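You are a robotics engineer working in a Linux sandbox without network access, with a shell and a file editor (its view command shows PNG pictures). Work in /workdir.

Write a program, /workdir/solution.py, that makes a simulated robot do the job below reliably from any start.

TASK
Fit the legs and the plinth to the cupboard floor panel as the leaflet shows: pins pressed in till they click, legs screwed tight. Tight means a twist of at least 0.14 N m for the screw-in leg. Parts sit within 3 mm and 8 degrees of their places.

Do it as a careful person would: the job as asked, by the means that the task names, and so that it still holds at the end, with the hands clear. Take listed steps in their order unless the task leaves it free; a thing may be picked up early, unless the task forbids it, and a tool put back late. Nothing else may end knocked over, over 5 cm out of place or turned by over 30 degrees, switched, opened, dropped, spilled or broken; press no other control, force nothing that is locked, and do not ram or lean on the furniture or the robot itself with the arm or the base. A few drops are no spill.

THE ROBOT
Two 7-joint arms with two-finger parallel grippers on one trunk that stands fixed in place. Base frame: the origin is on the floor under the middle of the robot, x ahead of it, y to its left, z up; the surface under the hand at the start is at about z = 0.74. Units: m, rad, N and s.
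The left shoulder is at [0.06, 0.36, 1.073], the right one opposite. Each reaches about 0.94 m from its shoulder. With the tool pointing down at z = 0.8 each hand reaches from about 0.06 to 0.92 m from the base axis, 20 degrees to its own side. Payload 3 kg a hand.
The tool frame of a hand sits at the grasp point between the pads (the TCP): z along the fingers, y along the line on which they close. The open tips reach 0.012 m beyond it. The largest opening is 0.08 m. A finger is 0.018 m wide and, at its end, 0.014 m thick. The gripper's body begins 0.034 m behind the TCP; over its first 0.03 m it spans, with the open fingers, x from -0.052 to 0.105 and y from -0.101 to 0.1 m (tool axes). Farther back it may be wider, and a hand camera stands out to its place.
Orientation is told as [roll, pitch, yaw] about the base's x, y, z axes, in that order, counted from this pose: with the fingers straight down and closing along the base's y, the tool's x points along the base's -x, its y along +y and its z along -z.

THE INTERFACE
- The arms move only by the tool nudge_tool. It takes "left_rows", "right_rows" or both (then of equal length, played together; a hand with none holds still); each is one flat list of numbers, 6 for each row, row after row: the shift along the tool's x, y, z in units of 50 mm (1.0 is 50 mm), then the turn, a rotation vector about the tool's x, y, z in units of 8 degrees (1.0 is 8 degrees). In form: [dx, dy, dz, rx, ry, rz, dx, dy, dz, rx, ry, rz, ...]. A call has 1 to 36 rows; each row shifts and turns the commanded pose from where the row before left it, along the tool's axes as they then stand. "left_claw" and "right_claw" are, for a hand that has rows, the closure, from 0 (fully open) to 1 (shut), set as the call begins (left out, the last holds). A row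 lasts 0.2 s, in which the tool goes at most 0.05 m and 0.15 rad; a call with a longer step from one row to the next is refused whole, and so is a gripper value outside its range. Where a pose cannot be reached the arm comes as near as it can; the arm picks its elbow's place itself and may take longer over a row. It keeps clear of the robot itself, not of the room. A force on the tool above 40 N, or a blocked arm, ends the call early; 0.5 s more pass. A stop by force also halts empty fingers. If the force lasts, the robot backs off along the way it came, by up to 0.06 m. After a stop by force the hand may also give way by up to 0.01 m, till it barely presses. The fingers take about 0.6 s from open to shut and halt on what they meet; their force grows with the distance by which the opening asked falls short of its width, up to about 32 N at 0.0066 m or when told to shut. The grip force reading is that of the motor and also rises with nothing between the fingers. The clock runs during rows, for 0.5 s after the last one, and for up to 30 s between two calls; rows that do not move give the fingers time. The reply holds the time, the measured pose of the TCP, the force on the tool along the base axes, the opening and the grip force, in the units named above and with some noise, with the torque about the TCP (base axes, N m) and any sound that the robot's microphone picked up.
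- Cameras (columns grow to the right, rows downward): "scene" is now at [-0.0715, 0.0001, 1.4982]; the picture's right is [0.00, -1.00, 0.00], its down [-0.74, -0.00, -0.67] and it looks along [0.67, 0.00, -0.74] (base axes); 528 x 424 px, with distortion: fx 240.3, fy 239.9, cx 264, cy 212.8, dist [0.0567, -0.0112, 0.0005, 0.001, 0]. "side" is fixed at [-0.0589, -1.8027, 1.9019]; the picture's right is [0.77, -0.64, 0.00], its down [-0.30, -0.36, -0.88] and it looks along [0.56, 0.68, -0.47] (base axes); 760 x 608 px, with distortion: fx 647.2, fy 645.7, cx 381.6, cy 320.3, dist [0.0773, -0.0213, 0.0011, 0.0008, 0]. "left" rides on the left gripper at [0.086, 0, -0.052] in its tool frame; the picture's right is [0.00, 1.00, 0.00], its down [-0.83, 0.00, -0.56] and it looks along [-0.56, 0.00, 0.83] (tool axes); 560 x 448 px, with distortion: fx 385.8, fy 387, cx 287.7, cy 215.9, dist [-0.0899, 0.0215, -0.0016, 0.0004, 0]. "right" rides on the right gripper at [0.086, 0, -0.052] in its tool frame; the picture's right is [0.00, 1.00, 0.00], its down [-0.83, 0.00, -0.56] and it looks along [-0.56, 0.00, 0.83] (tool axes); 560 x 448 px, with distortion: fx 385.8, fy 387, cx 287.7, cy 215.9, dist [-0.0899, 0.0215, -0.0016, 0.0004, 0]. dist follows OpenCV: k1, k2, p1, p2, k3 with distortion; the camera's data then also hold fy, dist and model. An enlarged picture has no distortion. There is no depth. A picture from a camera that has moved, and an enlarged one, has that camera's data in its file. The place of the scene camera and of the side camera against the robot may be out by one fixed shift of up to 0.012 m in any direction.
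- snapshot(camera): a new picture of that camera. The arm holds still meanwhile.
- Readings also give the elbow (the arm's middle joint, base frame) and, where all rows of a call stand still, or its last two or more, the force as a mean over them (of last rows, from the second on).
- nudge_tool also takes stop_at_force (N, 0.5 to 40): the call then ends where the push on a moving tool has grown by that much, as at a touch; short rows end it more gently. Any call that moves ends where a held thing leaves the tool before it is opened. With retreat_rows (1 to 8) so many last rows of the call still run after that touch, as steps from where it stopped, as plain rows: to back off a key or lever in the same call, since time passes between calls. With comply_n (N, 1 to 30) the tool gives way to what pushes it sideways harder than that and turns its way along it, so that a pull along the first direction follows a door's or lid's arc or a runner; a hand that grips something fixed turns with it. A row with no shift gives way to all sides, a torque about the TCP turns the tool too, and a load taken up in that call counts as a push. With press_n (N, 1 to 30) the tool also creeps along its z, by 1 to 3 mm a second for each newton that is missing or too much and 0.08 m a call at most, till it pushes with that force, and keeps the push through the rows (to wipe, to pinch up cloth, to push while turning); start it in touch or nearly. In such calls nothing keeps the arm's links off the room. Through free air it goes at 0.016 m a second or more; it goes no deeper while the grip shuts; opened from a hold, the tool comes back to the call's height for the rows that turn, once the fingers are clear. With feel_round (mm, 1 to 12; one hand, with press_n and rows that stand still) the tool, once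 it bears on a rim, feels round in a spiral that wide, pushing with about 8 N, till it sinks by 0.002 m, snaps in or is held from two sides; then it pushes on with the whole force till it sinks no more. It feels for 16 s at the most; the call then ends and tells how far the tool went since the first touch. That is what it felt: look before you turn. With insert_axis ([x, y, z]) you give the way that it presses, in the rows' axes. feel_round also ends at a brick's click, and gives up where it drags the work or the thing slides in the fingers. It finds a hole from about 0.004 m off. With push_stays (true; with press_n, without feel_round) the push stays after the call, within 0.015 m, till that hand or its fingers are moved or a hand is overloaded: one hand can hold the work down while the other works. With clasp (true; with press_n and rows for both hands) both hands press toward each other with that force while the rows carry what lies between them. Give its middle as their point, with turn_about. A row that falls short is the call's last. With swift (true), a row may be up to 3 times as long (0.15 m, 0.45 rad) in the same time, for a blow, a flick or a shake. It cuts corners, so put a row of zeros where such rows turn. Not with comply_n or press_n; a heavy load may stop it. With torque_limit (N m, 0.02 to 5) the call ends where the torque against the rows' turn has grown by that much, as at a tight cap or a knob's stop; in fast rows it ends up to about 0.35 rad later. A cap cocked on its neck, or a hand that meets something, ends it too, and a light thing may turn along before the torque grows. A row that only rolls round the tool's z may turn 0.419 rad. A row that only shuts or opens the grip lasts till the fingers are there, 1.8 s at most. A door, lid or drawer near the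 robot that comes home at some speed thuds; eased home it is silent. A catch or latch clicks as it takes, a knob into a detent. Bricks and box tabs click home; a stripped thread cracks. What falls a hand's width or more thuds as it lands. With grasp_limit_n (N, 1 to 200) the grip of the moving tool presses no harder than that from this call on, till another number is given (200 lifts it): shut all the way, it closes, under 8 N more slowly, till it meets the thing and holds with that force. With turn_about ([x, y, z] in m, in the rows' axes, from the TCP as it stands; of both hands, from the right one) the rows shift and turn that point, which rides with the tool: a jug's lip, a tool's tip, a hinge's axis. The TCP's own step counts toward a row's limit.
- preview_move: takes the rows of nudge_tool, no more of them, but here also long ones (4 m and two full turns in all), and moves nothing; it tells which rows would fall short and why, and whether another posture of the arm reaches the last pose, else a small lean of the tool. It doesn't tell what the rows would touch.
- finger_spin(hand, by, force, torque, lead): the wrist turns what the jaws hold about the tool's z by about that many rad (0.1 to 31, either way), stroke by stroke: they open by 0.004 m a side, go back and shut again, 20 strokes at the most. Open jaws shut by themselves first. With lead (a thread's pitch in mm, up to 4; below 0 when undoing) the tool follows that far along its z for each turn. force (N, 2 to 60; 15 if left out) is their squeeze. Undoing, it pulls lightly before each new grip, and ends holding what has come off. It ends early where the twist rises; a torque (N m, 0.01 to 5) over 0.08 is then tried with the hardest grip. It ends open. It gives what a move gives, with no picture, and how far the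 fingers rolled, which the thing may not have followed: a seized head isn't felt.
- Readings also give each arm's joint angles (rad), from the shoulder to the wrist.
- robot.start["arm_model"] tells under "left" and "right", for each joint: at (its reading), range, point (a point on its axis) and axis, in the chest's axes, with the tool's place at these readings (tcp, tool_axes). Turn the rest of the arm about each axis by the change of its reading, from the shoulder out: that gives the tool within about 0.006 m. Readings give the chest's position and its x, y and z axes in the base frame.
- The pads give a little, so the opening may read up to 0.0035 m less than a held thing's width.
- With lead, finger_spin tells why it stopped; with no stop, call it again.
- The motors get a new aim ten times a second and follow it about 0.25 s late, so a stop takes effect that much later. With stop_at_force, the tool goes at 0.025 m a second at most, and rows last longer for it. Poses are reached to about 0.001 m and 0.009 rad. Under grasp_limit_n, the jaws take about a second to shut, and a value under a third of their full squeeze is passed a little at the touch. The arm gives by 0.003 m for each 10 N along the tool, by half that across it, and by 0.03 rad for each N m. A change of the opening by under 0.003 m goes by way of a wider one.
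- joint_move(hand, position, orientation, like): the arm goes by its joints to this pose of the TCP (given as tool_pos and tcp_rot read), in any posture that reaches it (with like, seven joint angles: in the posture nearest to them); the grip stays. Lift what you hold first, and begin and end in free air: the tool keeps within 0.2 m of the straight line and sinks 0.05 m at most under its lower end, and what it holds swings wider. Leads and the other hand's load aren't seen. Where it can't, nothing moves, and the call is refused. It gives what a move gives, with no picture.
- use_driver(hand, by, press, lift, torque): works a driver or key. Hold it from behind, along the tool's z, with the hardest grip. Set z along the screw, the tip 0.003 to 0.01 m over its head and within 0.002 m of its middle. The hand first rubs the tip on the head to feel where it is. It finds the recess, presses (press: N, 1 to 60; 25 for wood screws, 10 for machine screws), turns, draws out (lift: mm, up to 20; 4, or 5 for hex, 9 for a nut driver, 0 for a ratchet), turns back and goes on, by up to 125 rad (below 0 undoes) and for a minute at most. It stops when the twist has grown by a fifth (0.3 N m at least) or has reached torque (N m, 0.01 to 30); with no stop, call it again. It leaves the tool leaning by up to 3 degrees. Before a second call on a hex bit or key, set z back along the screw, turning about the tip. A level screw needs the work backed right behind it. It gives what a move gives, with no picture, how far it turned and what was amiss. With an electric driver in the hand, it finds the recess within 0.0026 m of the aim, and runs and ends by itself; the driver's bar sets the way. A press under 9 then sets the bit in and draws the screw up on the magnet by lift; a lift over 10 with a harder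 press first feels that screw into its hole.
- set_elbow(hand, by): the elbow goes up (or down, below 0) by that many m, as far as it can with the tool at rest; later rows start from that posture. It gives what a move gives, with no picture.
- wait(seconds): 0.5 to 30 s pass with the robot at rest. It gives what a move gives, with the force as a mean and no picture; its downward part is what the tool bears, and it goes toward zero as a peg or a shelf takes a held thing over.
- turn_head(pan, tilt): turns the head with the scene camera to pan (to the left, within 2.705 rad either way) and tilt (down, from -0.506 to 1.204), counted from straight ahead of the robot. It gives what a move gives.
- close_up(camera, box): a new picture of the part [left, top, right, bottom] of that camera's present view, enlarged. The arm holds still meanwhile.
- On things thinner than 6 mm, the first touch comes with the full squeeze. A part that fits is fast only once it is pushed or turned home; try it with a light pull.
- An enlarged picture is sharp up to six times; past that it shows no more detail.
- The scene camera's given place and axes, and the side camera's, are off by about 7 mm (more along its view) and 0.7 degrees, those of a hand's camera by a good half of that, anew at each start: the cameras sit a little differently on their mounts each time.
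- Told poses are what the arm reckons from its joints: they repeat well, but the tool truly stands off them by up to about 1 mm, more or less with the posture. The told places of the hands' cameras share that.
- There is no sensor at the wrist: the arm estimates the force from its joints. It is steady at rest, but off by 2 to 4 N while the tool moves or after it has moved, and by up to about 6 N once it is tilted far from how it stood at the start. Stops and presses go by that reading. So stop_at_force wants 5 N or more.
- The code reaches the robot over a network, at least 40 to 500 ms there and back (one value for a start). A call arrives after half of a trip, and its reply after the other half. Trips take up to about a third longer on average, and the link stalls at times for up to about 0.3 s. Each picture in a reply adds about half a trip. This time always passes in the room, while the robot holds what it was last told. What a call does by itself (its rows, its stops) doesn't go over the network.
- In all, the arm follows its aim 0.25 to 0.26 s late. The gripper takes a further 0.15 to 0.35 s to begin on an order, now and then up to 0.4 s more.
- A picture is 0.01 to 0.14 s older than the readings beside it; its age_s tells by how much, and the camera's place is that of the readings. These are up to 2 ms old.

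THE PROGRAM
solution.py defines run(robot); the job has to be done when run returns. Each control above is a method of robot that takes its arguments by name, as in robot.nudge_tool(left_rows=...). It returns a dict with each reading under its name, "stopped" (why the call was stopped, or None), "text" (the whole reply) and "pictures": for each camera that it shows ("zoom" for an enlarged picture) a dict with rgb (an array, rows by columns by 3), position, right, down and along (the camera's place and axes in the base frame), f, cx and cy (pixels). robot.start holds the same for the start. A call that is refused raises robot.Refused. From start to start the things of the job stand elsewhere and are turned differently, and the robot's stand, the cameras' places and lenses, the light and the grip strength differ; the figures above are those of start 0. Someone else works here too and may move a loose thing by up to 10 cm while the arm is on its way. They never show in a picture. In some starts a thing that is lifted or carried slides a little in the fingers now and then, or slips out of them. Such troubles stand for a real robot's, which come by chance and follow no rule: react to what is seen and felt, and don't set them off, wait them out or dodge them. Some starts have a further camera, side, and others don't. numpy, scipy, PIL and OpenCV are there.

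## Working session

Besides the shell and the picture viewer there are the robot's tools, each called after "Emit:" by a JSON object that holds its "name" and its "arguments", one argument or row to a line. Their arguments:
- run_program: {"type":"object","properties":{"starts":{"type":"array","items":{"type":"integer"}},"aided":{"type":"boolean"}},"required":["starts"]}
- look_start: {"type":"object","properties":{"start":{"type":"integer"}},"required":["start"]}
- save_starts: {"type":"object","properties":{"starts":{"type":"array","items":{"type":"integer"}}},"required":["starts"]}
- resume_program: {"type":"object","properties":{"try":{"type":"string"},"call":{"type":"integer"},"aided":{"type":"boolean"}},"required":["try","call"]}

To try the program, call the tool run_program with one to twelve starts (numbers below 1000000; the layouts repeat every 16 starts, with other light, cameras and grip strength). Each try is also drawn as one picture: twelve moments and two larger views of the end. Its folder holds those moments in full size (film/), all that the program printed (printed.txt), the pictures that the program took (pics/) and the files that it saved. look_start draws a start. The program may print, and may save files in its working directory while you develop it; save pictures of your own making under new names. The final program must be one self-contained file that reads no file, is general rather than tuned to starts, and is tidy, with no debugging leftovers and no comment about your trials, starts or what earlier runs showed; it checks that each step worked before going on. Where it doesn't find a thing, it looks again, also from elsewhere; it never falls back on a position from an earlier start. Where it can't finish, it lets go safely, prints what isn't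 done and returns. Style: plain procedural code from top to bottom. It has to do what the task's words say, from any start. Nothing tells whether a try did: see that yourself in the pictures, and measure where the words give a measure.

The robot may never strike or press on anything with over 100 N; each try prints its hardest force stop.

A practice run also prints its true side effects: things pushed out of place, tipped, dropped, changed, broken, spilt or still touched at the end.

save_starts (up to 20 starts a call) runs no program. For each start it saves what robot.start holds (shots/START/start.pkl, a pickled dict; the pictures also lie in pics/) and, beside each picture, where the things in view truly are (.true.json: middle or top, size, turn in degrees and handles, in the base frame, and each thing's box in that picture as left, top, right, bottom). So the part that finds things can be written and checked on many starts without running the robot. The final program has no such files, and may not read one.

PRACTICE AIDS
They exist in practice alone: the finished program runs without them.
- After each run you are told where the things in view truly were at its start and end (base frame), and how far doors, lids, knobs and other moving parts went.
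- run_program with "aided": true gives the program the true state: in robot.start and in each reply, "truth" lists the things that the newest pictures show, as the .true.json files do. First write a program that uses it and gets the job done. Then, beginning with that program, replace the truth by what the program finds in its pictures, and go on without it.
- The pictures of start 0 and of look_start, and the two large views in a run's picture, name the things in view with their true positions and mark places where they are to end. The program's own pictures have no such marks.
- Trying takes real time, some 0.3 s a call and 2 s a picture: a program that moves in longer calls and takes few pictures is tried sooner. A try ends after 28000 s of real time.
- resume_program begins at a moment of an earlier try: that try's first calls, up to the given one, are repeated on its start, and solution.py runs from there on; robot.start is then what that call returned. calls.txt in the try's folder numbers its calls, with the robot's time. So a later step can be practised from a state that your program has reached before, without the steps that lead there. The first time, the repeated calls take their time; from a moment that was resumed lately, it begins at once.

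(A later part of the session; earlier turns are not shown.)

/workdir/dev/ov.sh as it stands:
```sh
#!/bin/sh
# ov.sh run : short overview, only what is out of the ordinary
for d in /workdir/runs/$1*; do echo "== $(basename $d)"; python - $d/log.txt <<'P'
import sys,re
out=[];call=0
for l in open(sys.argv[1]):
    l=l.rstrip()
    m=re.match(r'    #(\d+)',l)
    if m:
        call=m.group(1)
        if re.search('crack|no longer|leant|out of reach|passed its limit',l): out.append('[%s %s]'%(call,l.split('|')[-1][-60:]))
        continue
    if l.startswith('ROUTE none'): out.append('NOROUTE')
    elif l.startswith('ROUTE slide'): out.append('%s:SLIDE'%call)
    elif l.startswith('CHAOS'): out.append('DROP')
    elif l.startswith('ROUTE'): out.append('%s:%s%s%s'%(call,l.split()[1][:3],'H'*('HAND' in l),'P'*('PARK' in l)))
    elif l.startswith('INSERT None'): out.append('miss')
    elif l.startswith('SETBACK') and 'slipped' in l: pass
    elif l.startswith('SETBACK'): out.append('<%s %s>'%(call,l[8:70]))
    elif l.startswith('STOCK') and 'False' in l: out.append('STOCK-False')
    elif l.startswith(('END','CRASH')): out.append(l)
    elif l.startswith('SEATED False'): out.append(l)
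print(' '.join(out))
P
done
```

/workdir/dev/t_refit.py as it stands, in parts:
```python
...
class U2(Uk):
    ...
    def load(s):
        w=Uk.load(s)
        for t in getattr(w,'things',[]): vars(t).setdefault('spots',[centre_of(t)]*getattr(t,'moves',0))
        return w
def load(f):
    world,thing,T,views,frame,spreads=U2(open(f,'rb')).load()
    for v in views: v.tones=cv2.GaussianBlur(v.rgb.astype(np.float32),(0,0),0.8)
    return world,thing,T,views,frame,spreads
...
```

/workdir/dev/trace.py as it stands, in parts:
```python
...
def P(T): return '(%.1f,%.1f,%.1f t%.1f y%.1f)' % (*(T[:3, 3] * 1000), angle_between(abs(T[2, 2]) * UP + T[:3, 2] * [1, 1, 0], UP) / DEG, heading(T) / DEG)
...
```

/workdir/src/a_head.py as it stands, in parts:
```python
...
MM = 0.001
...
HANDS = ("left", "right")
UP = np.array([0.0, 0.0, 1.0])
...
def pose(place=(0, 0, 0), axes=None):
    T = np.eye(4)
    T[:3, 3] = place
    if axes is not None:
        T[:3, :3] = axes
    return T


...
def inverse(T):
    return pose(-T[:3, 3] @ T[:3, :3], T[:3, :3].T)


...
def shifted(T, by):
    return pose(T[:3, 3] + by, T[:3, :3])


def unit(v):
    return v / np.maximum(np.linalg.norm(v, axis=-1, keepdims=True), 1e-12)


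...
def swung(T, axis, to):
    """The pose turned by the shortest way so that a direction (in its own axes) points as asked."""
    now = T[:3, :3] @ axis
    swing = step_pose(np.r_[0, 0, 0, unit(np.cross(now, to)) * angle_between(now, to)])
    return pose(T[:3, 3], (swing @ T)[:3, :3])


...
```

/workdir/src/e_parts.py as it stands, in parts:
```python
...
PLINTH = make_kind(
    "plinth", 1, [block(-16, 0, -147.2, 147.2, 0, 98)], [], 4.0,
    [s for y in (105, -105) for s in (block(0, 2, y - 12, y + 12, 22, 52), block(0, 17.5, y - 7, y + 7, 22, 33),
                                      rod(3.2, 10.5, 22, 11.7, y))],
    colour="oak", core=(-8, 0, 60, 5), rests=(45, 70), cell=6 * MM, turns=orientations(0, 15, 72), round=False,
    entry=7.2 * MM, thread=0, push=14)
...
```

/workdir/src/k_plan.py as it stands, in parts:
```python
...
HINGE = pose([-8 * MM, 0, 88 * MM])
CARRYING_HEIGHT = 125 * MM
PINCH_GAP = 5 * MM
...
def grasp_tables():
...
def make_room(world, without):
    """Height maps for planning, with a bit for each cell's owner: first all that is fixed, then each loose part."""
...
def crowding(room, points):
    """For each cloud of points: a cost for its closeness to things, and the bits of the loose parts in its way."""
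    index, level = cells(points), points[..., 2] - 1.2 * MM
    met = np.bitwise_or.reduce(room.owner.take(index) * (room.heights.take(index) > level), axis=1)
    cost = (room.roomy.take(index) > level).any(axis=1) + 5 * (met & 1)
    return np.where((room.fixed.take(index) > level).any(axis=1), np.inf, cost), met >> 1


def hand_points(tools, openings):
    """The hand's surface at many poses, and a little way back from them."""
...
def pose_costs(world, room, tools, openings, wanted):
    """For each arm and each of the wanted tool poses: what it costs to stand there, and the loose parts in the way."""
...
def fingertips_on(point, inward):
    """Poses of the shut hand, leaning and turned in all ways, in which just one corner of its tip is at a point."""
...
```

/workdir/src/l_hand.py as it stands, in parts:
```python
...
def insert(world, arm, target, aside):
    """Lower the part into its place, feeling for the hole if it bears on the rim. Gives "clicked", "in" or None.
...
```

Emit:
{"name": "run_program", "arguments": {
  "starts": [48,50,53,57,59,60,62,63]
}}

```text
start 48: the program ran to its end; ended at 1860 s after 686 calls; force stops 0; side effects: none; picture: runs/039_start48/film.png
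truly, at the start (base frame, m): leg socket middle [0.475, 0.336, 0.767], turned -86.0 degrees; leg socket middle [0.448, 0.205, 0.768], turned -38.0 degrees; leg socket middle [0.583, 0.334, 0.767], turned -93.0 degrees; leg socket middle [0.657, 0.234, 0.764], turned 33.0 degrees; grey ring clip middle [0.718, 0.361, 0.747], turned -75.0 degrees; grey ring clip middle [0.778, 0.248, 0.747], turned -137.0 degrees; short oak plinth middle [0.747, 0.03, 0.789], turned -90.0 degrees; orange locking pin middle [0.713, -0.109, 0.747], turned -94.0 degrees; orange locking pin middle [0.835, 0.063, 0.754], turned 147.0 degrees; orange locking pin middle [0.465, -0.33, 0.754], turned 150.0 degrees; orange locking pin middle [0.773, -0.15, 0.754], turned 134.0 degrees; screw-in leg middle [0.439, -0.046, 0.784], turned -172.0 degrees; screw-in leg middle [0.46, -0.275, 0.789], turned -90.0 degrees; screw-in leg middle [0.435, 0.079, 0.784], turned 5.0 degrees; screw-in leg middle [0.608, -0.288, 0.784], turned 81.0 degrees; oil bottle middle [0.62, -0.403, 0.753], turned -86.0 degrees
truly, at the end (base frame, m): leg socket middle [0.54, -0.075, 0.769], turned -89.0 degrees; leg socket middle [0.644, -0.075, 0.769], turned 91.0 degrees; leg socket middle [0.643, 0.135, 0.769], turned 89.0 degrees; leg socket middle [0.539, 0.135, 0.769], turned -89.0 degrees; grey ring clip middle [0.519, -0.075, 0.77], turned -89.0 degrees; grey ring clip middle [0.518, 0.134, 0.77], turned -88.0 degrees; short oak plinth middle [0.57, 0.346, 0.773], turned -162.0 degrees; orange locking pin middle [0.567, 0.135, 0.761], turned -34.0 degrees; orange locking pin middle [0.567, -0.075, 0.761], turned -110.0 degrees; orange locking pin middle [0.616, -0.075, 0.761], turned 104.0 degrees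; screw-in leg middle [0.53, 0.134, 0.814], turned -164.0 degrees; screw-in leg middle [0.653, -0.075, 0.814], turned 180.0 degrees; screw-in leg middle [0.653, 0.135, 0.814], turned 6.0 degrees; screw-in leg middle [0.53, -0.075, 0.814], turned -32.0 degrees; repair wax middle [0.46, -0.4, 0.751], turned -82.0 degrees; peg carton middle [0.54, -0.4, 0.753], turned -95.0 degrees
Setback: a plinth has slipped out of the left hand
Setback: something has been moved
Not done: 1 x plinth

start 50: the program ran to its end; ended at 1364 s after 564 calls; force stops 0; side effects: none; picture: runs/039_start50/film.png
truly, at the start (base frame, m): leg socket middle [0.475, 0.336, 0.767], turned -86.0 degrees; leg socket middle [0.437, 0.131, 0.767], turned -76.0 degrees; leg socket middle [0.583, 0.334, 0.767], turned -93.0 degrees; leg socket middle [0.582, 0.249, 0.767], turned -84.0 degrees; grey ring clip middle [0.767, 0.367, 0.747], turned 165.0 degrees; grey ring clip middle [0.766, 0.27, 0.747], turned -73.0 degrees; short oak plinth middle [0.747, 0.03, 0.789], turned -90.0 degrees; orange locking pin middle [0.413, -0.124, 0.754], turned 171.0 degrees; orange locking pin middle [0.77, -0.276, 0.754], turned 70.0 degrees; orange locking pin middle [0.396, -0.377, 0.754], turned 61.0 degrees; orange locking pin middle [0.702, 0.031, 0.754], turned -176.0 degrees; screw-in leg middle [0.46, -0.188, 0.789], turned -90.0 degrees; screw-in leg middle [0.46, -0.275, 0.789], turned -90.0 degrees; screw-in leg middle [0.442, -0.053, 0.784], turned 83.0 degrees; screw-in leg middle [0.634, -0.299, 0.784], turned 167.0 degrees; repair wax middle [0.46, -0.4, 0.751], turned -82.0 degrees
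truly, at the end (base frame, m): leg socket middle [0.54, -0.075, 0.769], turned -90.0 degrees; leg socket middle [0.643, -0.075, 0.769], turned 91.0 degrees; leg socket middle [0.539, 0.135, 0.769], turned -92.0 degrees; leg socket middle [0.644, 0.135, 0.769], turned 91.0 degrees; grey ring clip middle [0.519, 0.135, 0.77], turned -90.0 degrees; grey ring clip middle [0.519, -0.075, 0.77], turned -90.0 degrees; short oak plinth middle [0.482, 0.03, 0.807], turned -90.0 degrees; orange locking pin middle [0.616, -0.075, 0.761], turned 101.0 degrees; orange locking pin middle [0.567, -0.075, 0.762], turned -148.0 degrees; orange locking pin middle [0.567, 0.135, 0.761], turned -1.0 degrees; screw-in leg middle [0.653, -0.075, 0.814], turned 117.0 degrees; screw-in leg middle [0.53, -0.075, 0.814], turned -130.0 degrees; screw-in leg middle [0.653, 0.135, 0.814], turned 86.0 degrees; screw-in leg middle [0.53, 0.135, 0.814], turned -22.0 degrees; repair wax middle [0.46, -0.4, 0.751], turned -82.0 degrees; peg carton middle [0.54, -0.4, 0.753], turned -95.0 degrees
Setback: a leg isn't where it was
Setback: a plinth has slipped out of the left hand

start 53: the program ran to its end; ended at 1482 s after 556 calls; force stops 0; side effects: none; picture: runs/039_start53/film.png
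truly, at the start (base frame, m): leg socket middle [0.454, 0.366, 0.761], turned -8.0 degrees; leg socket middle [0.525, 0.247, 0.767], turned -95.0 degrees; leg socket middle [0.48, 0.144, 0.762], turned 49.0 degrees; leg socket middle [0.481, 0.04, 0.765], turned -47.0 degrees; grey ring clip middle [0.811, 0.36, 0.747], turned -80.0 degrees; grey ring clip middle [0.736, 0.256, 0.747], turned 17.0 degrees; short oak plinth middle [0.86, 0.051, 0.789], turned 100.0 degrees; orange locking pin middle [0.746, -0.272, 0.754], turned -120.0 degrees; orange locking pin middle [0.771, -0.075, 0.754], turned 132.0 degrees; orange locking pin middle [0.654, -0.162, 0.754], turned -146.0 degrees; orange locking pin middle [0.835, -0.175, 0.747], turned -81.0 degrees; screw-in leg middle [0.57, -0.123, 0.781], turned -151.0 degrees; screw-in leg middle [0.51, -0.275, 0.789], turned -90.0 degrees; screw-in leg middle [0.477, -0.079, 0.784], turned -97.0 degrees; screw-in leg middle [0.656, -0.286, 0.784], turned 52.0 degrees; oil bottle middle [0.67, -0.403, 0.753], turned -86.0 degrees
truly, at the end (base frame, m): leg socket middle [0.589, 0.135, 0.769], turned -90.0 degrees; leg socket middle [0.693, 0.135, 0.769], turned 90.0 degrees; leg socket middle [0.59, -0.075, 0.769], turned -91.0 degrees; leg socket middle [0.693, -0.075, 0.769], turned 90.0 degrees; grey ring clip middle [0.57, -0.075, 0.77], turned -90.0 degrees; grey ring clip middle [0.568, 0.135, 0.77], turned -91.0 degrees; short oak plinth middle [0.531, 0.029, 0.807], turned -90.0 degrees; orange locking pin middle [0.666, -0.075, 0.761], turned 50.0 degrees; orange locking pin middle [0.617, -0.075, 0.761], turned -47.0 degrees; orange locking pin middle [0.617, 0.135, 0.761], turned -18.0 degrees; orange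 locking pin middle [0.666, 0.135, 0.761], turned -154.0 degrees; screw-in leg middle [0.703, 0.135, 0.814], turned 88.0 degrees; screw-in leg middle [0.58, -0.075, 0.814], turned 147.0 degrees; screw-in leg middle [0.58, 0.135, 0.814], turned 13.0 degrees; screw-in leg middle [0.703, -0.075, 0.814], turned -60.0 degrees; repair wax middle [0.51, -0.4, 0.751], turned -82.0 degrees
Setback: a leg isn't where it was

start 57: the program ran to its end; ended at 1443 s after 543 calls; force stops 0; side effects: none; picture: runs/039_start57/film.png
truly, at the start (base frame, m): leg socket middle [0.524, 0.436, 0.767], turned -86.0 degrees; leg socket middle [0.524, 0.347, 0.767], turned -95.0 degrees; leg socket middle [0.632, 0.435, 0.767], turned -93.0 degrees; leg socket middle [0.755, 0.445, 0.762], turned 81.0 degrees; grey ring clip middle [0.761, 0.359, 0.747], turned 61.0 degrees; grey ring clip middle [0.862, 0.262, 0.747], turned 16.0 degrees; short oak plinth middle [0.797, 0.13, 0.789], turned -90.0 degrees; orange locking pin middle [0.463, 0.081, 0.754], turned -118.0 degrees; orange locking pin middle [0.68, -0.055, 0.754], turned -7.0 degrees; orange locking pin middle [0.808, -0.086, 0.754], turned 73.0 degrees; orange locking pin middle [0.445, -0.136, 0.754], turned 33.0 degrees; screw-in leg middle [0.51, -0.088, 0.789], turned -90.0 degrees; screw-in leg middle [0.755, -0.205, 0.784], turned 106.0 degrees; screw-in leg middle [0.551, -0.02, 0.776], turned 48.0 degrees; screw-in leg middle [0.491, -0.017, 0.784], turned -3.0 degrees; repair wax middle [0.51, -0.3, 0.751], turned -82.0 degrees
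truly, at the end (base frame, m): leg socket middle [0.694, 0.235, 0.769], turned 89.0 degrees; leg socket middle [0.693, 0.025, 0.769], turned 90.0 degrees; leg socket middle [0.589, 0.025, 0.77], turned -90.0 degrees; leg socket middle [0.589, 0.235, 0.769], turned -91.0 degrees; grey ring clip middle [0.569, 0.235, 0.77], turned -91.0 degrees; grey ring clip middle [0.862, 0.262, 0.747], turned 16.0 degrees; short oak plinth middle [0.663, 0.311, 0.773], turned -167.0 degrees; orange locking pin middle [0.666, 0.025, 0.761], turned 45.0 degrees; orange locking pin middle [0.617, 0.025, 0.761], turned 57.0 degrees; screw-in leg middle [0.51, -0.088, 0.789], turned -90.0 degrees; screw-in leg middle [0.755, -0.205, 0.784], turned 106.0 degrees; screw-in leg middle [0.58, -0.152, 0.81], turned 119.0 degrees; screw-in leg middle [0.663, -0.211, 0.784], turned -127.0 degrees; repair wax middle [0.51, -0.3, 0.751], turned -82.0 degrees; spares box right front ear middle [0.534, -0.451, 0.741], turned to -0.0 degrees (shut 90.0, open 0.0); spares box right side middle [0.534, -0.553, 0.741], turned to 0.0 degrees (shut 90.0, open 0.0)
truly, parts that move: spares box right front ear turns from 90 (shut) to 0 (open) degrees: -0 at the start, -0 to -0 on the way, -0 at the end; spares box right side turns from 90 (shut) to 0 (open) degrees: 0 at the start, 0 to 0 on the way, 0 at the end
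Setback: a plinth has slipped out of the left hand
Not done: 1 x clip
Not done: 4 x leg
Not done: 1 x plinth

start 59: the program ran to its end; ended at 1344 s after 496 calls; force stops 0; side effects: none; picture: runs/039_start59/film.png
truly, at the start (base frame, m): leg socket middle [0.475, 0.436, 0.767], turned -86.0 degrees; leg socket middle [0.712, 0.195, 0.767], turned 169.0 degrees; leg socket middle [0.583, 0.434, 0.767], turned -93.0 degrees; leg socket middle [0.583, 0.349, 0.767], turned -84.0 degrees; grey ring clip middle [0.796, 0.439, 0.747], turned -169.0 degrees; grey ring clip middle [0.7, 0.32, 0.747], turned 126.0 degrees; short oak plinth middle [0.777, 0.23, 0.789], turned 89.0 degrees; orange locking pin middle [0.418, -0.008, 0.754], turned -162.0 degrees; orange locking pin middle [0.744, -0.119, 0.754], turned 75.0 degrees; orange locking pin middle [0.418, 0.059, 0.754], turned -143.0 degrees; orange locking pin middle [0.719, 0.013, 0.754], turned 86.0 degrees; screw-in leg middle [0.46, -0.088, 0.789], turned -90.0 degrees; screw-in leg middle [0.46, -0.175, 0.789], turned -90.0 degrees; screw-in leg middle [0.675, -0.194, 0.784], turned -135.0 degrees; screw-in leg middle [0.55, -0.175, 0.789], turned -90.0 degrees; repair wax middle [0.46, -0.3, 0.751], turned -82.0 degrees
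truly, at the end (base frame, m): leg socket middle [0.54, 0.025, 0.769], turned -90.0 degrees; leg socket middle [0.643, 0.025, 0.769], turned 90.0 degrees; leg socket middle [0.54, 0.235, 0.769], turned -91.0 degrees; leg socket middle [0.643, 0.235, 0.769], turned 89.0 degrees; grey ring clip middle [0.519, 0.235, 0.77], turned -90.0 degrees; grey ring clip middle [0.519, 0.025, 0.77], turned -90.0 degrees; short oak plinth middle [0.481, 0.129, 0.807], turned -90.0 degrees; orange locking pin middle [0.616, 0.025, 0.761], turned -83.0 degrees; orange locking pin middle [0.567, 0.025, 0.762], turned 153.0 degrees; orange locking pin middle [0.616, 0.235, 0.762], turned -146.0 degrees; screw-in leg middle [0.653, 0.235, 0.814], turned -88.0 degrees; screw-in leg middle [0.653, 0.024, 0.814], turned 59.0 degrees; screw-in leg middle [0.53, 0.235, 0.814], turned 110.0 degrees; screw-in leg middle [0.53, 0.025, 0.814], turned 110.0 degrees; spares box right front ear middle [0.484, -0.451, 0.741], turned to -0.0 degrees (shut 90.0, open 0.0); repair wax middle [0.46, -0.3, 0.751], turned -82.0 degrees
truly, parts that move: spares box right front ear turns from 90 (shut) to 0 (open) degrees: -0 at the start, -0 to -0 on the way, -0 at the end
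Setback: a plinth has slipped out of the left hand

start 60: the program ran to its end; ended at 1967 s after 781 calls; force stops 0; side effects: unit plinth on the floor; picture: runs/039_start60/film.png
truly, at the start (base frame, m): leg socket middle [0.575, 0.336, 0.767], turned -86.0 degrees; leg socket middle [0.575, 0.247, 0.767], turned -95.0 degrees; leg socket middle [0.683, 0.334, 0.767], turned -93.0 degrees; leg socket middle [0.803, 0.331, 0.762], turned 98.0 degrees; grey ring clip middle [0.929, 0.232, 0.747], turned -118.0 degrees; grey ring clip middle [0.789, 0.257, 0.747], turned 87.0 degrees; short oak plinth middle [0.847, 0.03, 0.789], turned -90.0 degrees; orange locking pin middle [0.487, -0.123, 0.754], turned 114.0 degrees; orange locking pin middle [0.542, 0.034, 0.754], turned 24.0 degrees; orange locking pin middle [0.593, -0.144, 0.747], turned -12.0 degrees; orange locking pin middle [0.851, -0.231, 0.754], turned -41.0 degrees; screw-in leg middle [0.56, -0.188, 0.789], turned -90.0 degrees; screw-in leg middle [0.56, -0.275, 0.789], turned -90.0 degrees; screw-in leg middle [0.65, -0.188, 0.789], turned -90.0 degrees; screw-in leg middle [0.65, -0.275, 0.789], turned -90.0 degrees; repair wax middle [0.56, -0.4, 0.751], turned -82.0 degrees
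truly, at the end (base frame, m): leg socket middle [0.744, -0.075, 0.769], turned 91.0 degrees; leg socket middle [0.743, 0.135, 0.769], turned 91.0 degrees; leg socket middle [0.64, 0.135, 0.769], turned -89.0 degrees; leg socket middle [0.639, -0.075, 0.769], turned -89.0 degrees; grey ring clip middle [0.619, -0.077, 0.77], turned -84.0 degrees; grey ring clip middle [0.619, 0.134, 0.77], turned -87.0 degrees; short oak plinth middle [0.029, 0.268, 0.054], turned 138.0 degrees; orange locking pin middle [0.716, -0.075, 0.762], turned 116.0 degrees; orange locking pin middle [0.716, 0.135, 0.761], turned 26.0 degrees; orange locking pin middle [0.667, 0.135, 0.762], turned -55.0 degrees; orange locking pin middle [0.667, -0.075, 0.761], turned -161.0 degrees; screw-in leg middle [0.63, -0.075, 0.814], turned 150.0 degrees; screw-in leg middle [0.63, 0.135, 0.814], turned 154.0 degrees; screw-in leg middle [0.753, 0.135, 0.814], turned -25.0 degrees; screw-in leg middle [0.753, -0.075, 0.814], turned 156.0 degrees; repair wax middle [0.56, -0.4, 0.751], turned -82.0 degrees
Setback: a plinth has slipped out of the left hand
Not done: 1 x plinth

start 62: the program ran to its end; ended at 1446 s after 545 calls; force stops 0; side effects: none; picture: runs/039_start62/film.png
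truly, at the start (base frame, m): leg socket middle [0.475, 0.336, 0.767], turned -86.0 degrees; leg socket middle [0.802, 0.35, 0.762], turned -89.0 degrees; leg socket middle [0.43, 0.048, 0.762], turned 93.0 degrees; leg socket middle [0.65, 0.23, 0.765], turned 68.0 degrees; grey ring clip middle [0.686, 0.333, 0.747], turned -101.0 degrees; grey ring clip middle [0.784, 0.258, 0.747], turned 42.0 degrees; short oak plinth middle [0.747, 0.03, 0.789], turned -90.0 degrees; orange locking pin middle [0.521, -0.134, 0.754], turned 176.0 degrees; orange locking pin middle [0.441, -0.06, 0.754], turned 117.0 degrees; orange locking pin middle [0.775, -0.215, 0.754], turned 156.0 degrees; orange locking pin middle [0.801, -0.051, 0.754], turned 171.0 degrees; screw-in leg middle [0.453, -0.141, 0.784], turned -111.0 degrees; screw-in leg middle [0.46, -0.275, 0.789], turned -90.0 degrees; screw-in leg middle [0.55, -0.188, 0.789], turned -90.0 degrees; screw-in leg middle [0.682, -0.31, 0.784], turned 2.0 degrees; peg carton middle [0.54, -0.4, 0.753], turned -95.0 degrees
truly, at the end (base frame, m): leg socket middle [0.54, 0.135, 0.769], turned -90.0 degrees; leg socket middle [0.644, 0.135, 0.769], turned 91.0 degrees; leg socket middle [0.643, -0.076, 0.769], turned 90.0 degrees; leg socket middle [0.54, -0.075, 0.769], turned -90.0 degrees; grey ring clip middle [0.518, -0.075, 0.77], turned -90.0 degrees; grey ring clip middle [0.519, 0.136, 0.77], turned -90.0 degrees; short oak plinth middle [0.48, 0.03, 0.807], turned -90.0 degrees; orange locking pin middle [0.567, -0.075, 0.761], turned -148.0 degrees; orange locking pin middle [0.616, 0.135, 0.761], turned -24.0 degrees; orange locking pin middle [0.616, -0.075, 0.761], turned 175.0 degrees; orange locking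 pin middle [0.567, 0.135, 0.761], turned 162.0 degrees; screw-in leg middle [0.653, 0.135, 0.814], turned 80.0 degrees; screw-in leg middle [0.53, 0.135, 0.814], turned 90.0 degrees; screw-in leg middle [0.653, -0.076, 0.814], turned -122.0 degrees; screw-in leg middle [0.53, -0.075, 0.814], turned -117.0 degrees; repair wax middle [0.46, -0.4, 0.751], turned -82.0 degrees
Setback: a plinth has slipped out of the left hand

start 63: the program ran to its end; ended at 1318 s after 507 calls; force stops 0; side effects: none; picture: runs/039_start63/film.png
truly, at the start (base frame, m): leg socket middle [0.475, 0.286, 0.767], turned -86.0 degrees; leg socket middle [0.464, 0.16, 0.768], turned -51.0 degrees; leg socket middle [0.668, 0.307, 0.762], turned -20.0 degrees; leg socket middle [0.582, 0.199, 0.767], turned -84.0 degrees; grey ring clip middle [0.776, 0.267, 0.747], turned -179.0 degrees; grey ring clip middle [0.683, 0.197, 0.747], turned 45.0 degrees; short oak plinth middle [0.747, -0.02, 0.789], turned -90.0 degrees; orange locking pin middle [0.711, -0.112, 0.747], turned 101.0 degrees; orange locking pin middle [0.74, -0.301, 0.754], turned -53.0 degrees; screw-in leg middle [0.613, -0.192, 0.784], turned 63.0 degrees; screw-in leg middle [0.438, -0.052, 0.784], turned 33.0 degrees; screw-in leg middle [0.471, -0.377, 0.784], turned 2.0 degrees; screw-in leg middle [0.55, -0.325, 0.789], turned -90.0 degrees; oil bottle middle [0.62, -0.453, 0.753], turned -86.0 degrees; touch-up pen middle [0.695, -0.453, 0.748], turned -97.0 degrees; peg carton middle [0.54, -0.45, 0.753], turned -95.0 degrees
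truly, at the end (base frame, m): leg socket middle [0.644, -0.125, 0.769], turned 90.0 degrees; leg socket middle [0.54, -0.125, 0.77], turned -89.0 degrees; leg socket middle [0.539, 0.085, 0.769], turned -90.0 degrees; leg socket middle [0.644, 0.085, 0.769], turned 90.0 degrees; grey ring clip middle [0.954, 0.358, 0.747], turned 49.0 degrees; grey ring clip middle [0.675, 0.196, 0.747], turned 48.0 degrees; short oak plinth middle [0.784, 0.133, 0.752], turned -57.0 degrees; orange locking pin middle [0.567, -0.125, 0.761], turned -62.0 degrees; orange locking pin middle [0.616, -0.125, 0.761], turned -14.0 degrees; screw-in leg middle [0.672, -0.359, 0.784], turned 98.0 degrees; screw-in leg middle [0.438, -0.052, 0.784], turned 33.0 degrees; screw-in leg middle [0.471, -0.377, 0.784], turned 2.0 degrees; screw-in leg middle [0.55, -0.325, 0.789], turned -90.0 degrees; repair wax middle [0.46, -0.45, 0.751], turned -82.0 degrees; peg carton middle [0.54, -0.45, 0.753], turned -95.0 degrees; spares box right front ear middle [0.484, -0.601, 0.741], turned to -0.0 degrees (shut 90.0, open 0.0)
truly, parts that move: spares box right front ear turns from 90 (shut) to 0 (open) degrees: -0 at the start, -0 to -0 on the way, -0 at the end
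Setback: a plinth has slipped out of the left hand
Not done: 2 x clip
Not done: 4 x leg
Not done: 1 x plinth
```

```bash
cd /workdir && rm dev/chaos; dev/ov.sh 039 | cut -c1-520; for s in 48 50 57 59 60 62 63; do echo "=== $s"; awk '/^CHAOS/{f=1} f' runs/039_start$s/log.txt | grep -v "^    #\|refit\|^  grip\|^STATE\|UNWIND\|lineup\|held at\|INSERT\|SCREW\|SEATED" | cut -c1-330 | head -12; done
```

```text
== 039_start48
52:soc 76:soc 98:soc 122:soc 151:pin 182:legP 203:pin 225:pliP DROP 248:pin 274:pinP 292:pinH 334:cli <335 something has been moved> 346:cli NOROUTE 429:cli 459:leg 482:leg 513:leg 542:leg NOROUTE NOROUTE END real 2342 cpu 419 calls 686
== 039_start50
52:soc 75:soc 97:soc 122:soc 148:pin 175:pin 204:pinP 227:pin 254:pliP 272:pin 298:cli 323:cli 352:leg 386:leg <389 a leg isn't where it was> 398:leg 426:leg 453:legP 474:leg 502:pli DROP 526:pli END real 1764 cpu 203 calls 564
== 039_start53
53:soc 80:soc 105:soc 134:legP 153:soc 179:pin [182 w 1 J[-0.51  0.26  1.1   1.82 -0.24  1.23 -3.  ] low 493/493] 206:pin 229:pin 253:pinP 271:pinH 314:cli 339:cli 365:leg 391:leg 425:leg 461:leg <465 a leg isn't where it was> 479:legH 520:pli END real 1824 cpu 180 calls 555
== 039_start57
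55:soc 81:soc 103:soc 133:legP 157:legP 180:soc 208:pin 232:pin 253:pin 275:pinP 296:pin 322:cli 344:pliP DROP NOROUTE NOROUTE NOROUTE END real 1831 cpu 398 calls 543
== 039_start59
57:soc 80:soc miss 116:soc 141:soc 164:pin 186:pin 207:pin 232:pin 258:pliP DROP 282:pliP 305:cli 328:cli 352:leg 383:leg 409:leg 436:leg 462:pli END real 1804 cpu 182 calls 496
== 039_start60
51:soc 78:soc 100:soc 123:soc 150:pin 176:pin 209:pin 238:legP 257:legP 276:pinP 296:pinH miss 358:cli 383:pliP 405:cliP 423:cli 447:leg 475:leg 507:leg 535:legP 553:leg 580:pli DROP STOCK-False STOCK-False NOROUTE STOCK-False NOROUTE STOCK-False NOROUTE STOCK-False END real 2471 cpu 265 calls 781
== 039_start62
52:soc 80:soc 102:soc 132:soc 161:pin 187:pin 209:legP 228:pin 251:pliP DROP 277:pliP 298:pin 327:cli 351:pliP 374:cli 399:leg 426:leg 454:leg 478:leg 505:pli END real 1898 cpu 187 calls 545
== 039_start63
52:soc 77:soc 102:soc 133:legP 153:soc 180:pin 206:pin 227:pin 252:pliP DROP 274:pinP 294:pinH NOROUTE STOCK-False NOROUTE STOCK-False NOROUTE STOCK-False END real 1783 cpu 363 calls 507
=== 48
CHAOS plinth (25.5,159.5,90.6 t0.2 y-60.3)
SETBACK a plinth has slipped out of the left hand
FORGET plinth (-23.3,220.2,90.9 t0.2 y-82.4)
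STOCK True pl(-6.1,268.8,13.8 t89.3 y-67.1)0.94
ROUTE pin (181.7,-179.4,-1.7 t1.1 y-3.3) right c1.6 tool (181.7,-179.4,14.3 t0.0 y-150.0) mis0 w13   -> (24.5,-105.0,4.7 t0.0 y-30.0) real 918 cpu 174
ROUTE pin (123.5,-138.3,-10.8 t88.6 y-93.6) right c10.6 tool (122.7,-138.3,-3.7 t1.4 y1.0) mis89 w13  PARK -> (140.0,-140.0,-9.9 t88.6 y121.0) real 964 cpu 179
ROUTE pin (140.3,-140.0,-10.7 t89.9 y121.4) right c5.8 tool (146.0,-149.5,-4.2 t0.1 y-59.0) mis90 w7 HAND  -> (-24.5,105.0,4.7 t0.0 y170.0) real 1000 cpu 183
ROUTE clip (194.4,210.1,-17.4 t0.1 y-46.6) left c0.0 tool (194.4,210.1,-3.3 t0.0 y113.4) mis0 w47   -> (-61.5,105.0,5.5 t0.0 y0.0) real 1075 cpu 186
FORGET clip (194.4,210.1,-17.4 t0.1 y-46.6)
SETBACK something has been moved
STOCK True cl(245.4,154.1,-17.9 t0.5 y-32.6)0.91
ROUTE clip (245.4,154.1,-17.9 t0.5 y-32.6) left c1.9 tool (242.8,153.7,-1.7 t15.0 y7.4) mis14 w47   -> (-61.5,105.0,5.5 t0.0 y0.0) real 1105 cpu 191
=== 50
CHAOS plinth (-42.4,240.3,122.2 t1.3 y-89.9)
SETBACK a plinth has slipped out of the left hand
FORGET plinth (-52.9,199.4,121.8 t1.1 y-75.0)
STOCK True pl(-40.7,242.0,-1.9 t0.2 y-89.7)0.84
ROUTE plinth (-40.7,242.0,-1.9 t0.2 y-89.7) left c0.2 tool (-40.8,250.0,87.1 t0.0 y0.3) mis0 w16   -> (-111.3,0.0,0.0 t0.0 y0.0) real 1689 cpu 199
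END real 1764 cpu 203 calls 564
=== 57
CHAOS plinth (-40.5,259.7,53.1 t0.3 y-89.7)
SETBACK a plinth has slipped out of the left hand
FORGET plinth (44.5,148.6,48.4 t0.4 y-51.8)
STOCK True pl(10.2,226.1,1.3 t73.2 y-90.8)0.83
ROUTE none [('clip', '(217.4,143.4,-17.9 t0.1 y105.6)')]
STOCK True pl(10.1,226.2,0.9 t73.2 y-90.9)0.81 le(-131.5,-218.0,8.5 t0.6 y-175.3)0.81 le(114.0,-334.9,3.8 t0.5 y-53.1)0.77 le(-61.3,-281.4,29.4 t0.8 y5.0)0.63 le(22.0,-341.3,3.5 t0.3 y88.5)0.63 cl(217.3,143.4,-17.4 t0.3 y105.6)0.96
ROUTE none [('clip', '(217.3,143.4,-17.4 t0.3 y105.6)')]
STOCK True pl(10.2,226.1,1.1 t73.1 y-90.8)0.74 le(21.9,-341.3,3.7 t0.3 y68.3)0.76 le(113.9,-335.3,3.4 t0.1 y68.2)0.69 le(-61.3,-281.8,29.4 t0.4 y-43.5)0.64 le(-131.2,-218.1,9.2 t0.3 y112.0)0.60 cl(217.2,143.4,-17.5 t0.2 y105.4)0.97
ROUTE none [('clip', '(217.2,143.4,-17.5 t0.2 y105.4)')]
STOCK True pl(9.6,226.0,1.0 t73.1 y-90.9)0.74 le(-61.1,-281.4,29.6 t0.6 y-66.9)0.80 le(22.4,-340.9,3.6 t0.3 y22.7)0.77 le(113.2,-335.2,3.4 t0.6 y5.7)0.70 le(-131.7,-218.1,9.1 t0.3 y-97.4)0.64 cl(217.1,143.3,-17.7 t0.2 y105.3)0.95
END real 1831 cpu 398 calls 543
=== 59
CHAOS plinth (186.0,98.9,99.4 t0.3 y179.0)
SETBACK a plinth has slipped out of the left hand
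FORGET plinth (183.2,19.2,99.3 t0.4 y179.5)
STOCK True pl(185.1,100.2,-18.0 t0.1 y179.1)0.91
ROUTE plinth (185.1,100.2,-18.0 t0.1 y179.1) left c4.2 tool (193.1,100.1,71.0 t0.0 y89.1) mis0 w16  PARK -> (180.8,-60.0,-17.2 t0.0 y180.0) real 1012 cpu 158
ROUTE clip (206.8,298.6,-17.4 t0.1 y-78.9) left c0.0 tool (206.8,298.6,-3.3 t0.0 y101.1) mis0 w47   -> (-61.5,105.0,5.5 t0.0 y0.0) real 1052 cpu 160
ROUTE clip (98.8,183.8,-17.4 t0.1 y-143.6) left c0.2 tool (98.8,183.8,-3.3 t0.0 y36.4) mis0 w47   -> (-61.5,-105.0,5.5 t0.0 y0.0) real 1088 cpu 162
ROUTE leg (-41.6,-305.0,8.8 t0.3 y81.0) right c0.4 tool (-41.6,-305.0,70.8 t0.0 y-20.0) mis0 w54   -> (-61.5,-105.0,34.2 t0.0 y-160.0) real 1134 cpu 166
ROUTE leg (-131.1,-304.6,9.2 t0.4 y80.0) right c0.4 tool (-131.1,-304.6,71.2 t0.0 y30.0) mis0 w54   -> (61.5,-105.0,34.2 t0.0 y150.0) real 1302 cpu 170
ROUTE leg (-131.5,-218.2,9.0 t0.2 y7.5) left c0.6 tool (-131.5,-218.2,71.0 t0.0 y180.0) mis0 w54   -> (61.5,105.0,34.2 t0.0 y0.0) real 1436 cpu 174
ROUTE leg (83.0,-324.6,4.0 t0.4 y-0.5) right c1.0 tool (83.0,-324.6,66.0 t0.0 y-60.0) mis0 w54   -> (-61.5,105.0,34.2 t0.0 y-120.0) real 1556 cpu 176
ROUTE plinth (180.1,-59.8,-17.4 t0.1 y-179.8) left c1.0 tool (188.1,-59.7,71.6 t20.0 y-89.8) mis19 w16   -> (-111.3,0.0,0.0 t0.0 y0.0) real 1724 cpu 178
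=== 60
CHAOS plinth (-135.1,-6.7,117.8 t2.1 y0.5)
SETBACK a plinth has slipped out of the left hand
FORGET plinth (-110.5,-0.8,81.8 t0.2 y0.0)
STOCK False 
STOCK False 
ROUTE none []
STOCK False 
ROUTE none []
STOCK False 
ROUTE none []
STOCK False 
END real 2471 cpu 265 calls 781
=== 62
CHAOS plinth (43.1,138.5,90.3 t0.3 y-52.4)
SETBACK a plinth has slipped out of the left hand
FORGET plinth (-6.6,199.1,90.2 t0.2 y-74.7)
STOCK True pl(17.7,148.1,17.1 t13.5 y-59.4)0.87
ROUTE plinth (17.7,148.1,17.1 t13.5 y-59.4) left c6.7 tool (28.2,169.8,103.1 t13.5 y-150.3) mis0 w16  PARK -> (-40.0,240.8,-1.2 t0.0 y-90.0) real 973 cpu 157
ROUTE pin (209.6,-80.5,-1.3 t0.8 y35.3) right c4.0 tool (207.2,-81.3,16.3 t15.0 y20.0) mis14 w13   -> (-24.5,105.0,4.7 t0.0 y-10.0) real 1003 cpu 159
ROUTE clip (184.7,236.9,-17.4 t0.0 y131.8) left c0.3 tool (184.7,236.9,-3.3 t0.0 y131.8) mis0 w47   -> (-61.5,105.0,5.5 t0.0 y0.0) real 1051 cpu 161
ROUTE plinth (-40.6,240.6,-1.2 t0.1 y-90.1) left c8.8 tool (-40.6,248.6,87.8 t0.0 y-0.1) mis0 w16  PARK -> (199.2,80.0,-17.2 t0.0 y0.0) real 1096 cpu 166
ROUTE clip (106.1,301.0,-17.1 t0.2 y-11.5) left c0.5 tool (106.1,301.0,-3.0 t0.0 y168.5) mis0 w47   -> (-61.5,-105.0,5.5 t0.0 y0.0) real 1134 cpu 168
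ROUTE leg (159.8,-220.1,5.2 t0.2 y60.0) right c0.1 tool (159.8,-220.1,67.2 t0.0 y-90.0) mis0 w54   -> (61.5,-105.0,34.2 t0.0 y-90.0) real 1181 cpu 172
ROUTE leg (90.5,-340.7,3.3 t0.4 y-45.0) right c0.1 tool (90.5,-340.7,65.3 t0.0 y-60.0) mis0 w54   -> (-61.5,-105.0,34.2 t0.0 y-120.0) real 1320 cpu 176
ROUTE leg (-138.8,-170.8,3.9 t0.4 y5.6) right c0.7 tool (-138.8,-170.8,65.9 t0.0 y-10.0) mis0 w54   -> (61.5,105.0,34.2 t0.0 y-170.0) real 1504 cpu 179
=== 63
CHAOS plinth (108.0,69.4,89.7 t0.6 y22.4)
SETBACK a plinth has slipped out of the left hand
FORGET plinth (59.8,140.0,89.8 t0.8 y45.0)
STOCK True pl(235.5,180.9,-1.9 t73.9 y32.7)0.72
ROUTE pin (121.8,-91.2,-10.8 t89.5 y-80.6) right c16.6 tool (118.0,-91.9,-3.8 t0.5 y11.0) mis89 w13  PARK -> (140.0,-100.0,-10.1 t89.5 y131.0) real 1014 cpu 164
ROUTE pin (140.2,-99.4,-10.7 t90.0 y-50.0) right c5.8 tool (147.4,-107.7,-4.2 t0.0 y-49.0) mis90 w7 HAND  -> (-24.5,105.0,4.7 t0.0 y170.0) real 1059 cpu 167
ROUTE none [('clip', '(82.9,225.6,-17.4 t0.3 y134.7)'), ('clip', '(184.5,275.8,-17.4 t0.1 y-88.8)')]
STOCK False pl(235.9,181.1,-3.0 t73.8 y32.7)0.71 le(-41.5,-305.0,9.0 t0.1 y-38.8)0.79 le(-153.6,-31.6,3.8 t0.5 y-28.2)0.78 le(80.5,-339.4,3.8 t0.3 y-53.6)0.77 le(-120.3,-356.6,3.9 t0.2 y22.2)0.73 cl(75.1,223.9,-17.5 t0.3 y137.5)0.50
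ROUTE none [('clip', '(75.1,223.9,-17.5 t0.3 y137.5)')]
STOCK False pl(236.0,181.0,-3.0 t73.8 y32.5)0.69 le(-120.1,-357.0,4.1 t0.5 y-30.1)0.80 le(80.4,-339.2,4.0 t0.3 y-9.8)0.77 le(-41.5,-304.9,9.3 t0.2 y46.1)0.67 le(-153.6,-32.1,4.0 t0.3 y54.7)0.66 cl(74.7,223.5,-17.0 t0.1 y137.5)0.55
ROUTE none [('clip', '(74.7,223.5,-17.0 t0.1 y137.5)')]
STOCK False pl(235.9,181.0,-3.1 t73.8 y32.7)0.69 le(80.5,-339.3,4.2 t0.4 y-33.9)0.83 le(-152.8,-31.4,4.2 t0.9 y-52.9)0.81 le(-120.0,-357.3,4.0 t0.5 y15.2)0.67 le(-41.5,-305.0,9.2 t0.2 y72.7)0.63 cl(75.0,223.7,-17.3 t0.2 y137.5)0.52
```

```bash
cd /workdir && export OMP_NUM_THREADS=1 OPENBLAS_NUM_THREADS=1 && for s in 48 57 63; do grep -B1 "ROUTE none" runs/039_start$s/log.txt | grep STATE | tr '\n' ' '; echo; done; head -20 dev/t_refit.py | cut -c1-200; cat > dev/t_r2.py <<'EOF'
import sys;sys.path.insert(0,'/workdir/dev'); args=sys.argv[1:]; sys.argv=sys.argv[:1]
import t_refit; from t_search import *
np.set_printoptions(precision=1,suppress=True)
for a in args:
    run,st=a.split(',')
    world=U2(open(f'/workdir/runs/{run}/dbg/state{int(st):03d}.pkl','rb')).load(); world.grasps=grasp_tables()
    thing=[t for t in world.things if t.kind is PLINTH][0]
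    print(a,P(thing.pose),'up',thing.pose[:3,2]*100,'long',thing.pose[:3,1]*100,'bench',world.arms[0].bench[:3,3]*1000, 'ghosts',len(world.ghosts))
    print('   loose',[(t.kind.name,P(t.pose)) for t in world.things if not t.fitted and t is not thing])
    room, alone = make_room(world, thing), make_room(Record(ground=world.ground, things=[], ghosts=[thing]), None)
    hinge = thing.pose @ HINGE
    up, left = hinge[:3, 2], hinge[:3, 1] * np.sign(hinge[1, 1])
    arc = [shifted(hinge, (HINGE[2, 3] + 25 * MM * s) * unit(up + s * (UP - up)) - HINGE[2, 3] * up) for s in np.linspace(0, 1, 7)]
    arc.append(shifted(arc[-1], (CARRYING_HEIGHT + HINGE[2, 3] - arc[-1][2, 3]) * UP))
    turned = swung(arc[-1], UP, unit(up + UP) if up[2] < 0.7 else UP)
    for outward in (left,-left):
      end=hinge[:3, 3] + PLINTH.hi[1] * outward
      for k in (0,1):
        tools = fingertips_on(end, -outward)
        shut, apart = np.zeros(len(tools)), pose(PINCH_GAP * outward) @ tools
        costs = np.where(crowding(alone, hand_points(apart, shut))[0] < np.inf, 0, np.inf); n=[len(tools),(costs<np.inf).sum()]
        for poses in [apart] + [T @ inverse(hinge) @ tools for T in arc[::2] + [turned]]:
            more, met = pose_costs(world, room, poses, shut, costs < np.inf)
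            costs = costs + more[k] / 3; n.append((costs<np.inf).sum())
        print('   end',end*1000,HANDS[k],[int(x) for x in n],costs.min())
EOF

```

```text
STATE 376 STATE 570 STATE 625 
STATE 371 STATE 426 STATE 480 
STATE 335 STATE 394 STATE 450 
import sys,glob,os
os.chdir('/tmp')
src=''.join(open(f).read() for f in sorted(glob.glob('/workdir/src/*.py')))
exec(src); exec(open('/workdir/dev/trace.py').read().split('def wrap(')[0])
GT=None
class U2(Uk):
    def persistent_load(s,n): return None if n in('robot','grasps') else Uk.persistent_load(s,n)
    def load(s):
        w=Uk.load(s)
        for t in getattr(w,'things',[]): vars(t).setdefault('spots',[centre_of(t)]*getattr(t,'moves',0))
        return w
def load(f):
    world,thing,T,views,frame,spreads=U2(open(f,'rb')).load()
    for v in views: v.tones=cv2.GaussianBlur(v.rgb.astype(np.float32),(0,0),0.8)
    return world,thing,T,views,frame,spreads
if __name__=='__main__':
  _l=likeness; _f=fit_pose; got={}
  def likeness(*a): got['l']=_l(*a); return got['l']
  def fit_pose(*a): r=_f(*a); got['e']=r[1]; return r
  for run in sys.argv[1:]:
```

```bash
cd /workdir && export OMP_NUM_THREADS=1 OPENBLAS_NUM_THREADS=1 && python dev/t_r2.py 039_start48,376 039_start48,570 039_start57,371 039_start63,335; python - <<'EOF'
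import cv2,numpy as np
ims=[cv2.imread(f'/workdir/runs/039_start{s}/film.png') for s in (48,57,63)]
print(ims[0].shape)
EOF
ls runs/039_start57/film | tail -4; ls runs/039_start57/pics | sed -n '60,200p' | grep png | tr '\n' ' ' | cut -c1-1500
```

```text
039_start48,376 (-6.1,268.8,13.8 t89.3 y-67.1) up [-31.4  94.9   1.3] long [95.  31.4 -0.1] bench [592.1  29.8 758.7] ghosts 0
   loose [('leg', '(16.4,-318.1,4.1 t0.1 y50.0)'), ('leg', '(-156.9,48.4,3.8 t0.6 y25.6)'), ('leg', '(-152.5,-75.7,3.7 t0.3 y-30.5)'), ('leg', '(139.8,-339.6,5.1 t0.2 y30.0)'), ('clip', '(137.8,334.0,-17.5 t0.3 y15.3)')]
   end [106.  398.7   6.8] left [190, 0, 0, 0, 0, 0, 0, 0] inf
   end [106.  398.7   6.8] right [190, 0, 0, 0, 0, 0, 0, 0] inf
   end [-173.5  306.3    7.1] left [190, 91, 33, 33, 33, 30, 30, 7] 1.3652014204062022
   end [-173.5  306.3    7.1] right [190, 91, 0, 0, 0, 0, 0, 0] inf
039_start48,570 (-6.2,269.1,14.1 t89.9 y-64.0) up [-31.4  94.9   0.2] long [94.9 31.4 -0. ] bench [592.1  29.8 758.7] ghosts 0
   loose []
   end [105.9 398.9   6.2] left [192, 0, 0, 0, 0, 0, 0, 0] inf
   end [105.9 398.9   6.2] right [192, 0, 0, 0, 0, 0, 0, 0] inf
   end [-173.6  306.5    6.3] left [194, 89, 32, 32, 32, 29, 29, 6] 1.363934193421666
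   end [-173.6  306.5    6.3] right [194, 89, 0, 0, 0, 0, 0, 0] inf
039_start57,371 (10.2,226.1,1.3 t73.2 y-90.8) up [ 24.1 -92.7  28.8] long [97.  22.9 -7.6] bench [643.1 130.6 759.7] ghosts 0
   loose [('leg', '(20.8,-339.4,5.3 t0.2 y-120.0)'), ('leg', '(-131.5,-217.8,8.8 t0.4 y126.8)'), ('leg', '(113.6,-335.1,3.3 t0.4 y68.9)'), ('leg', '(-59.5,-281.7,30.5 t0.2 y0.0)'), ('clip', '(217.4,143.4,-17.9 t0.1 y105.6)')]
   end [174.3 180.6  23.2] left [170, 70, 0, 0, 0, 0, 0, 0] inf
   end [174.3 180.6  23.2] right [170, 70, 0, 0, 0, 0, 0, 0] inf
   end [-111.4  113.2   45.5] left [218, 212, 114, 113, 109, 106, 105, 50] 0.650533661275994
   end [-111.4  113.2   45.5] right [218, 212, 149, 149, 147, 8, 0, 0] inf
039_start63,335 (235.5,180.9,-1.9 t73.9 y32.7) up [-80.9 -51.8  27.8] long [-53.9  84.2  -0. ] bench [591.5 -20.  758.8] ghosts 0
   loose [('leg', '(79.1,-339.4,5.7 t0.3 y29.0)'), ('leg', '(-120.2,-357.0,3.9 t0.3 y84.3)'), ('leg', '(-153.4,-31.8,4.0 t0.4 y15.5)'), ('leg', '(-41.6,-305.0,9.2 t0.3 y-5.6)'), ('clip', '(82.9,225.6,-17.4 t0.3 y134.7)'), ('clip', '(184.5,275.8,-17.4 t0.1 y-88.8)')]
   end [ 83.  258.   14.8] left [200, 38, 16, 13, 13, 10, 4, 1] 1.1464400282114704
   end [ 83.  258.   14.8] right [200, 38, 3, 3, 3, 0, 0, 0] inf
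   end [241.8  10.2  14.9] left [196, 0, 0, 0, 0, 0, 0, 0] inf
   end [241.8  10.2  14.9] right [196, 0, 0, 0, 0, 0, 0, 0] inf
(1000, 1280, 3)
08_878s.png
09_1056s.png
10_1241s.png
11_1443s.png
079_zoom.png 082_zoom.png 092_zoom.png 094_zoom.png 103_zoom.png 105_zoom.png 108_zoom.png 110_zoom.png 118_zoom.png 120_zoom.png 128_zoom.png 130_zoom.png 132_zoom.png 135_zoom.png 145_zoom.png 148_zoom.png 161_zoom.png 163_zoom.png 169_zoom.png 171_zoom.png 182_zoom.png 184_zoom.png 189_zoom.png 193_zoom.png 195_zoom.png 203_zoom.png 206_zoom.png 214_zoom.png 220_zoom.png 222_zoom.png 233_zoom.png 235_zoom.png 242_zoom.png 244_zoom.png 247_zoom.png 249_zoom.png 256_zoom.png 258_zoom.png 259_zoom.png 271_zoom.png 273_zoom.png 281_zoom.png 283_zoom.png 284_zoom.png 295_zoom.png 297_zoom.png 304_zoom.png 306_zoom.png 307_zoom.png 317_zoom.png 319_zoom.png 330_zoom.png 332_zoom.png 338_zoom.png 341_zoom.png 343_zoom.png 352_zoom.png 354_zoom.png 355_zoom.png 367_zoom.png 369_zoom.png 376_zoom.png 378_zoom.png 379_zoom.png 387_zoom.png 389_zoom.png 393_zoom.png 395_zoom.png 402_zoom.png 412_zoom.png 414_zoom.png 
```

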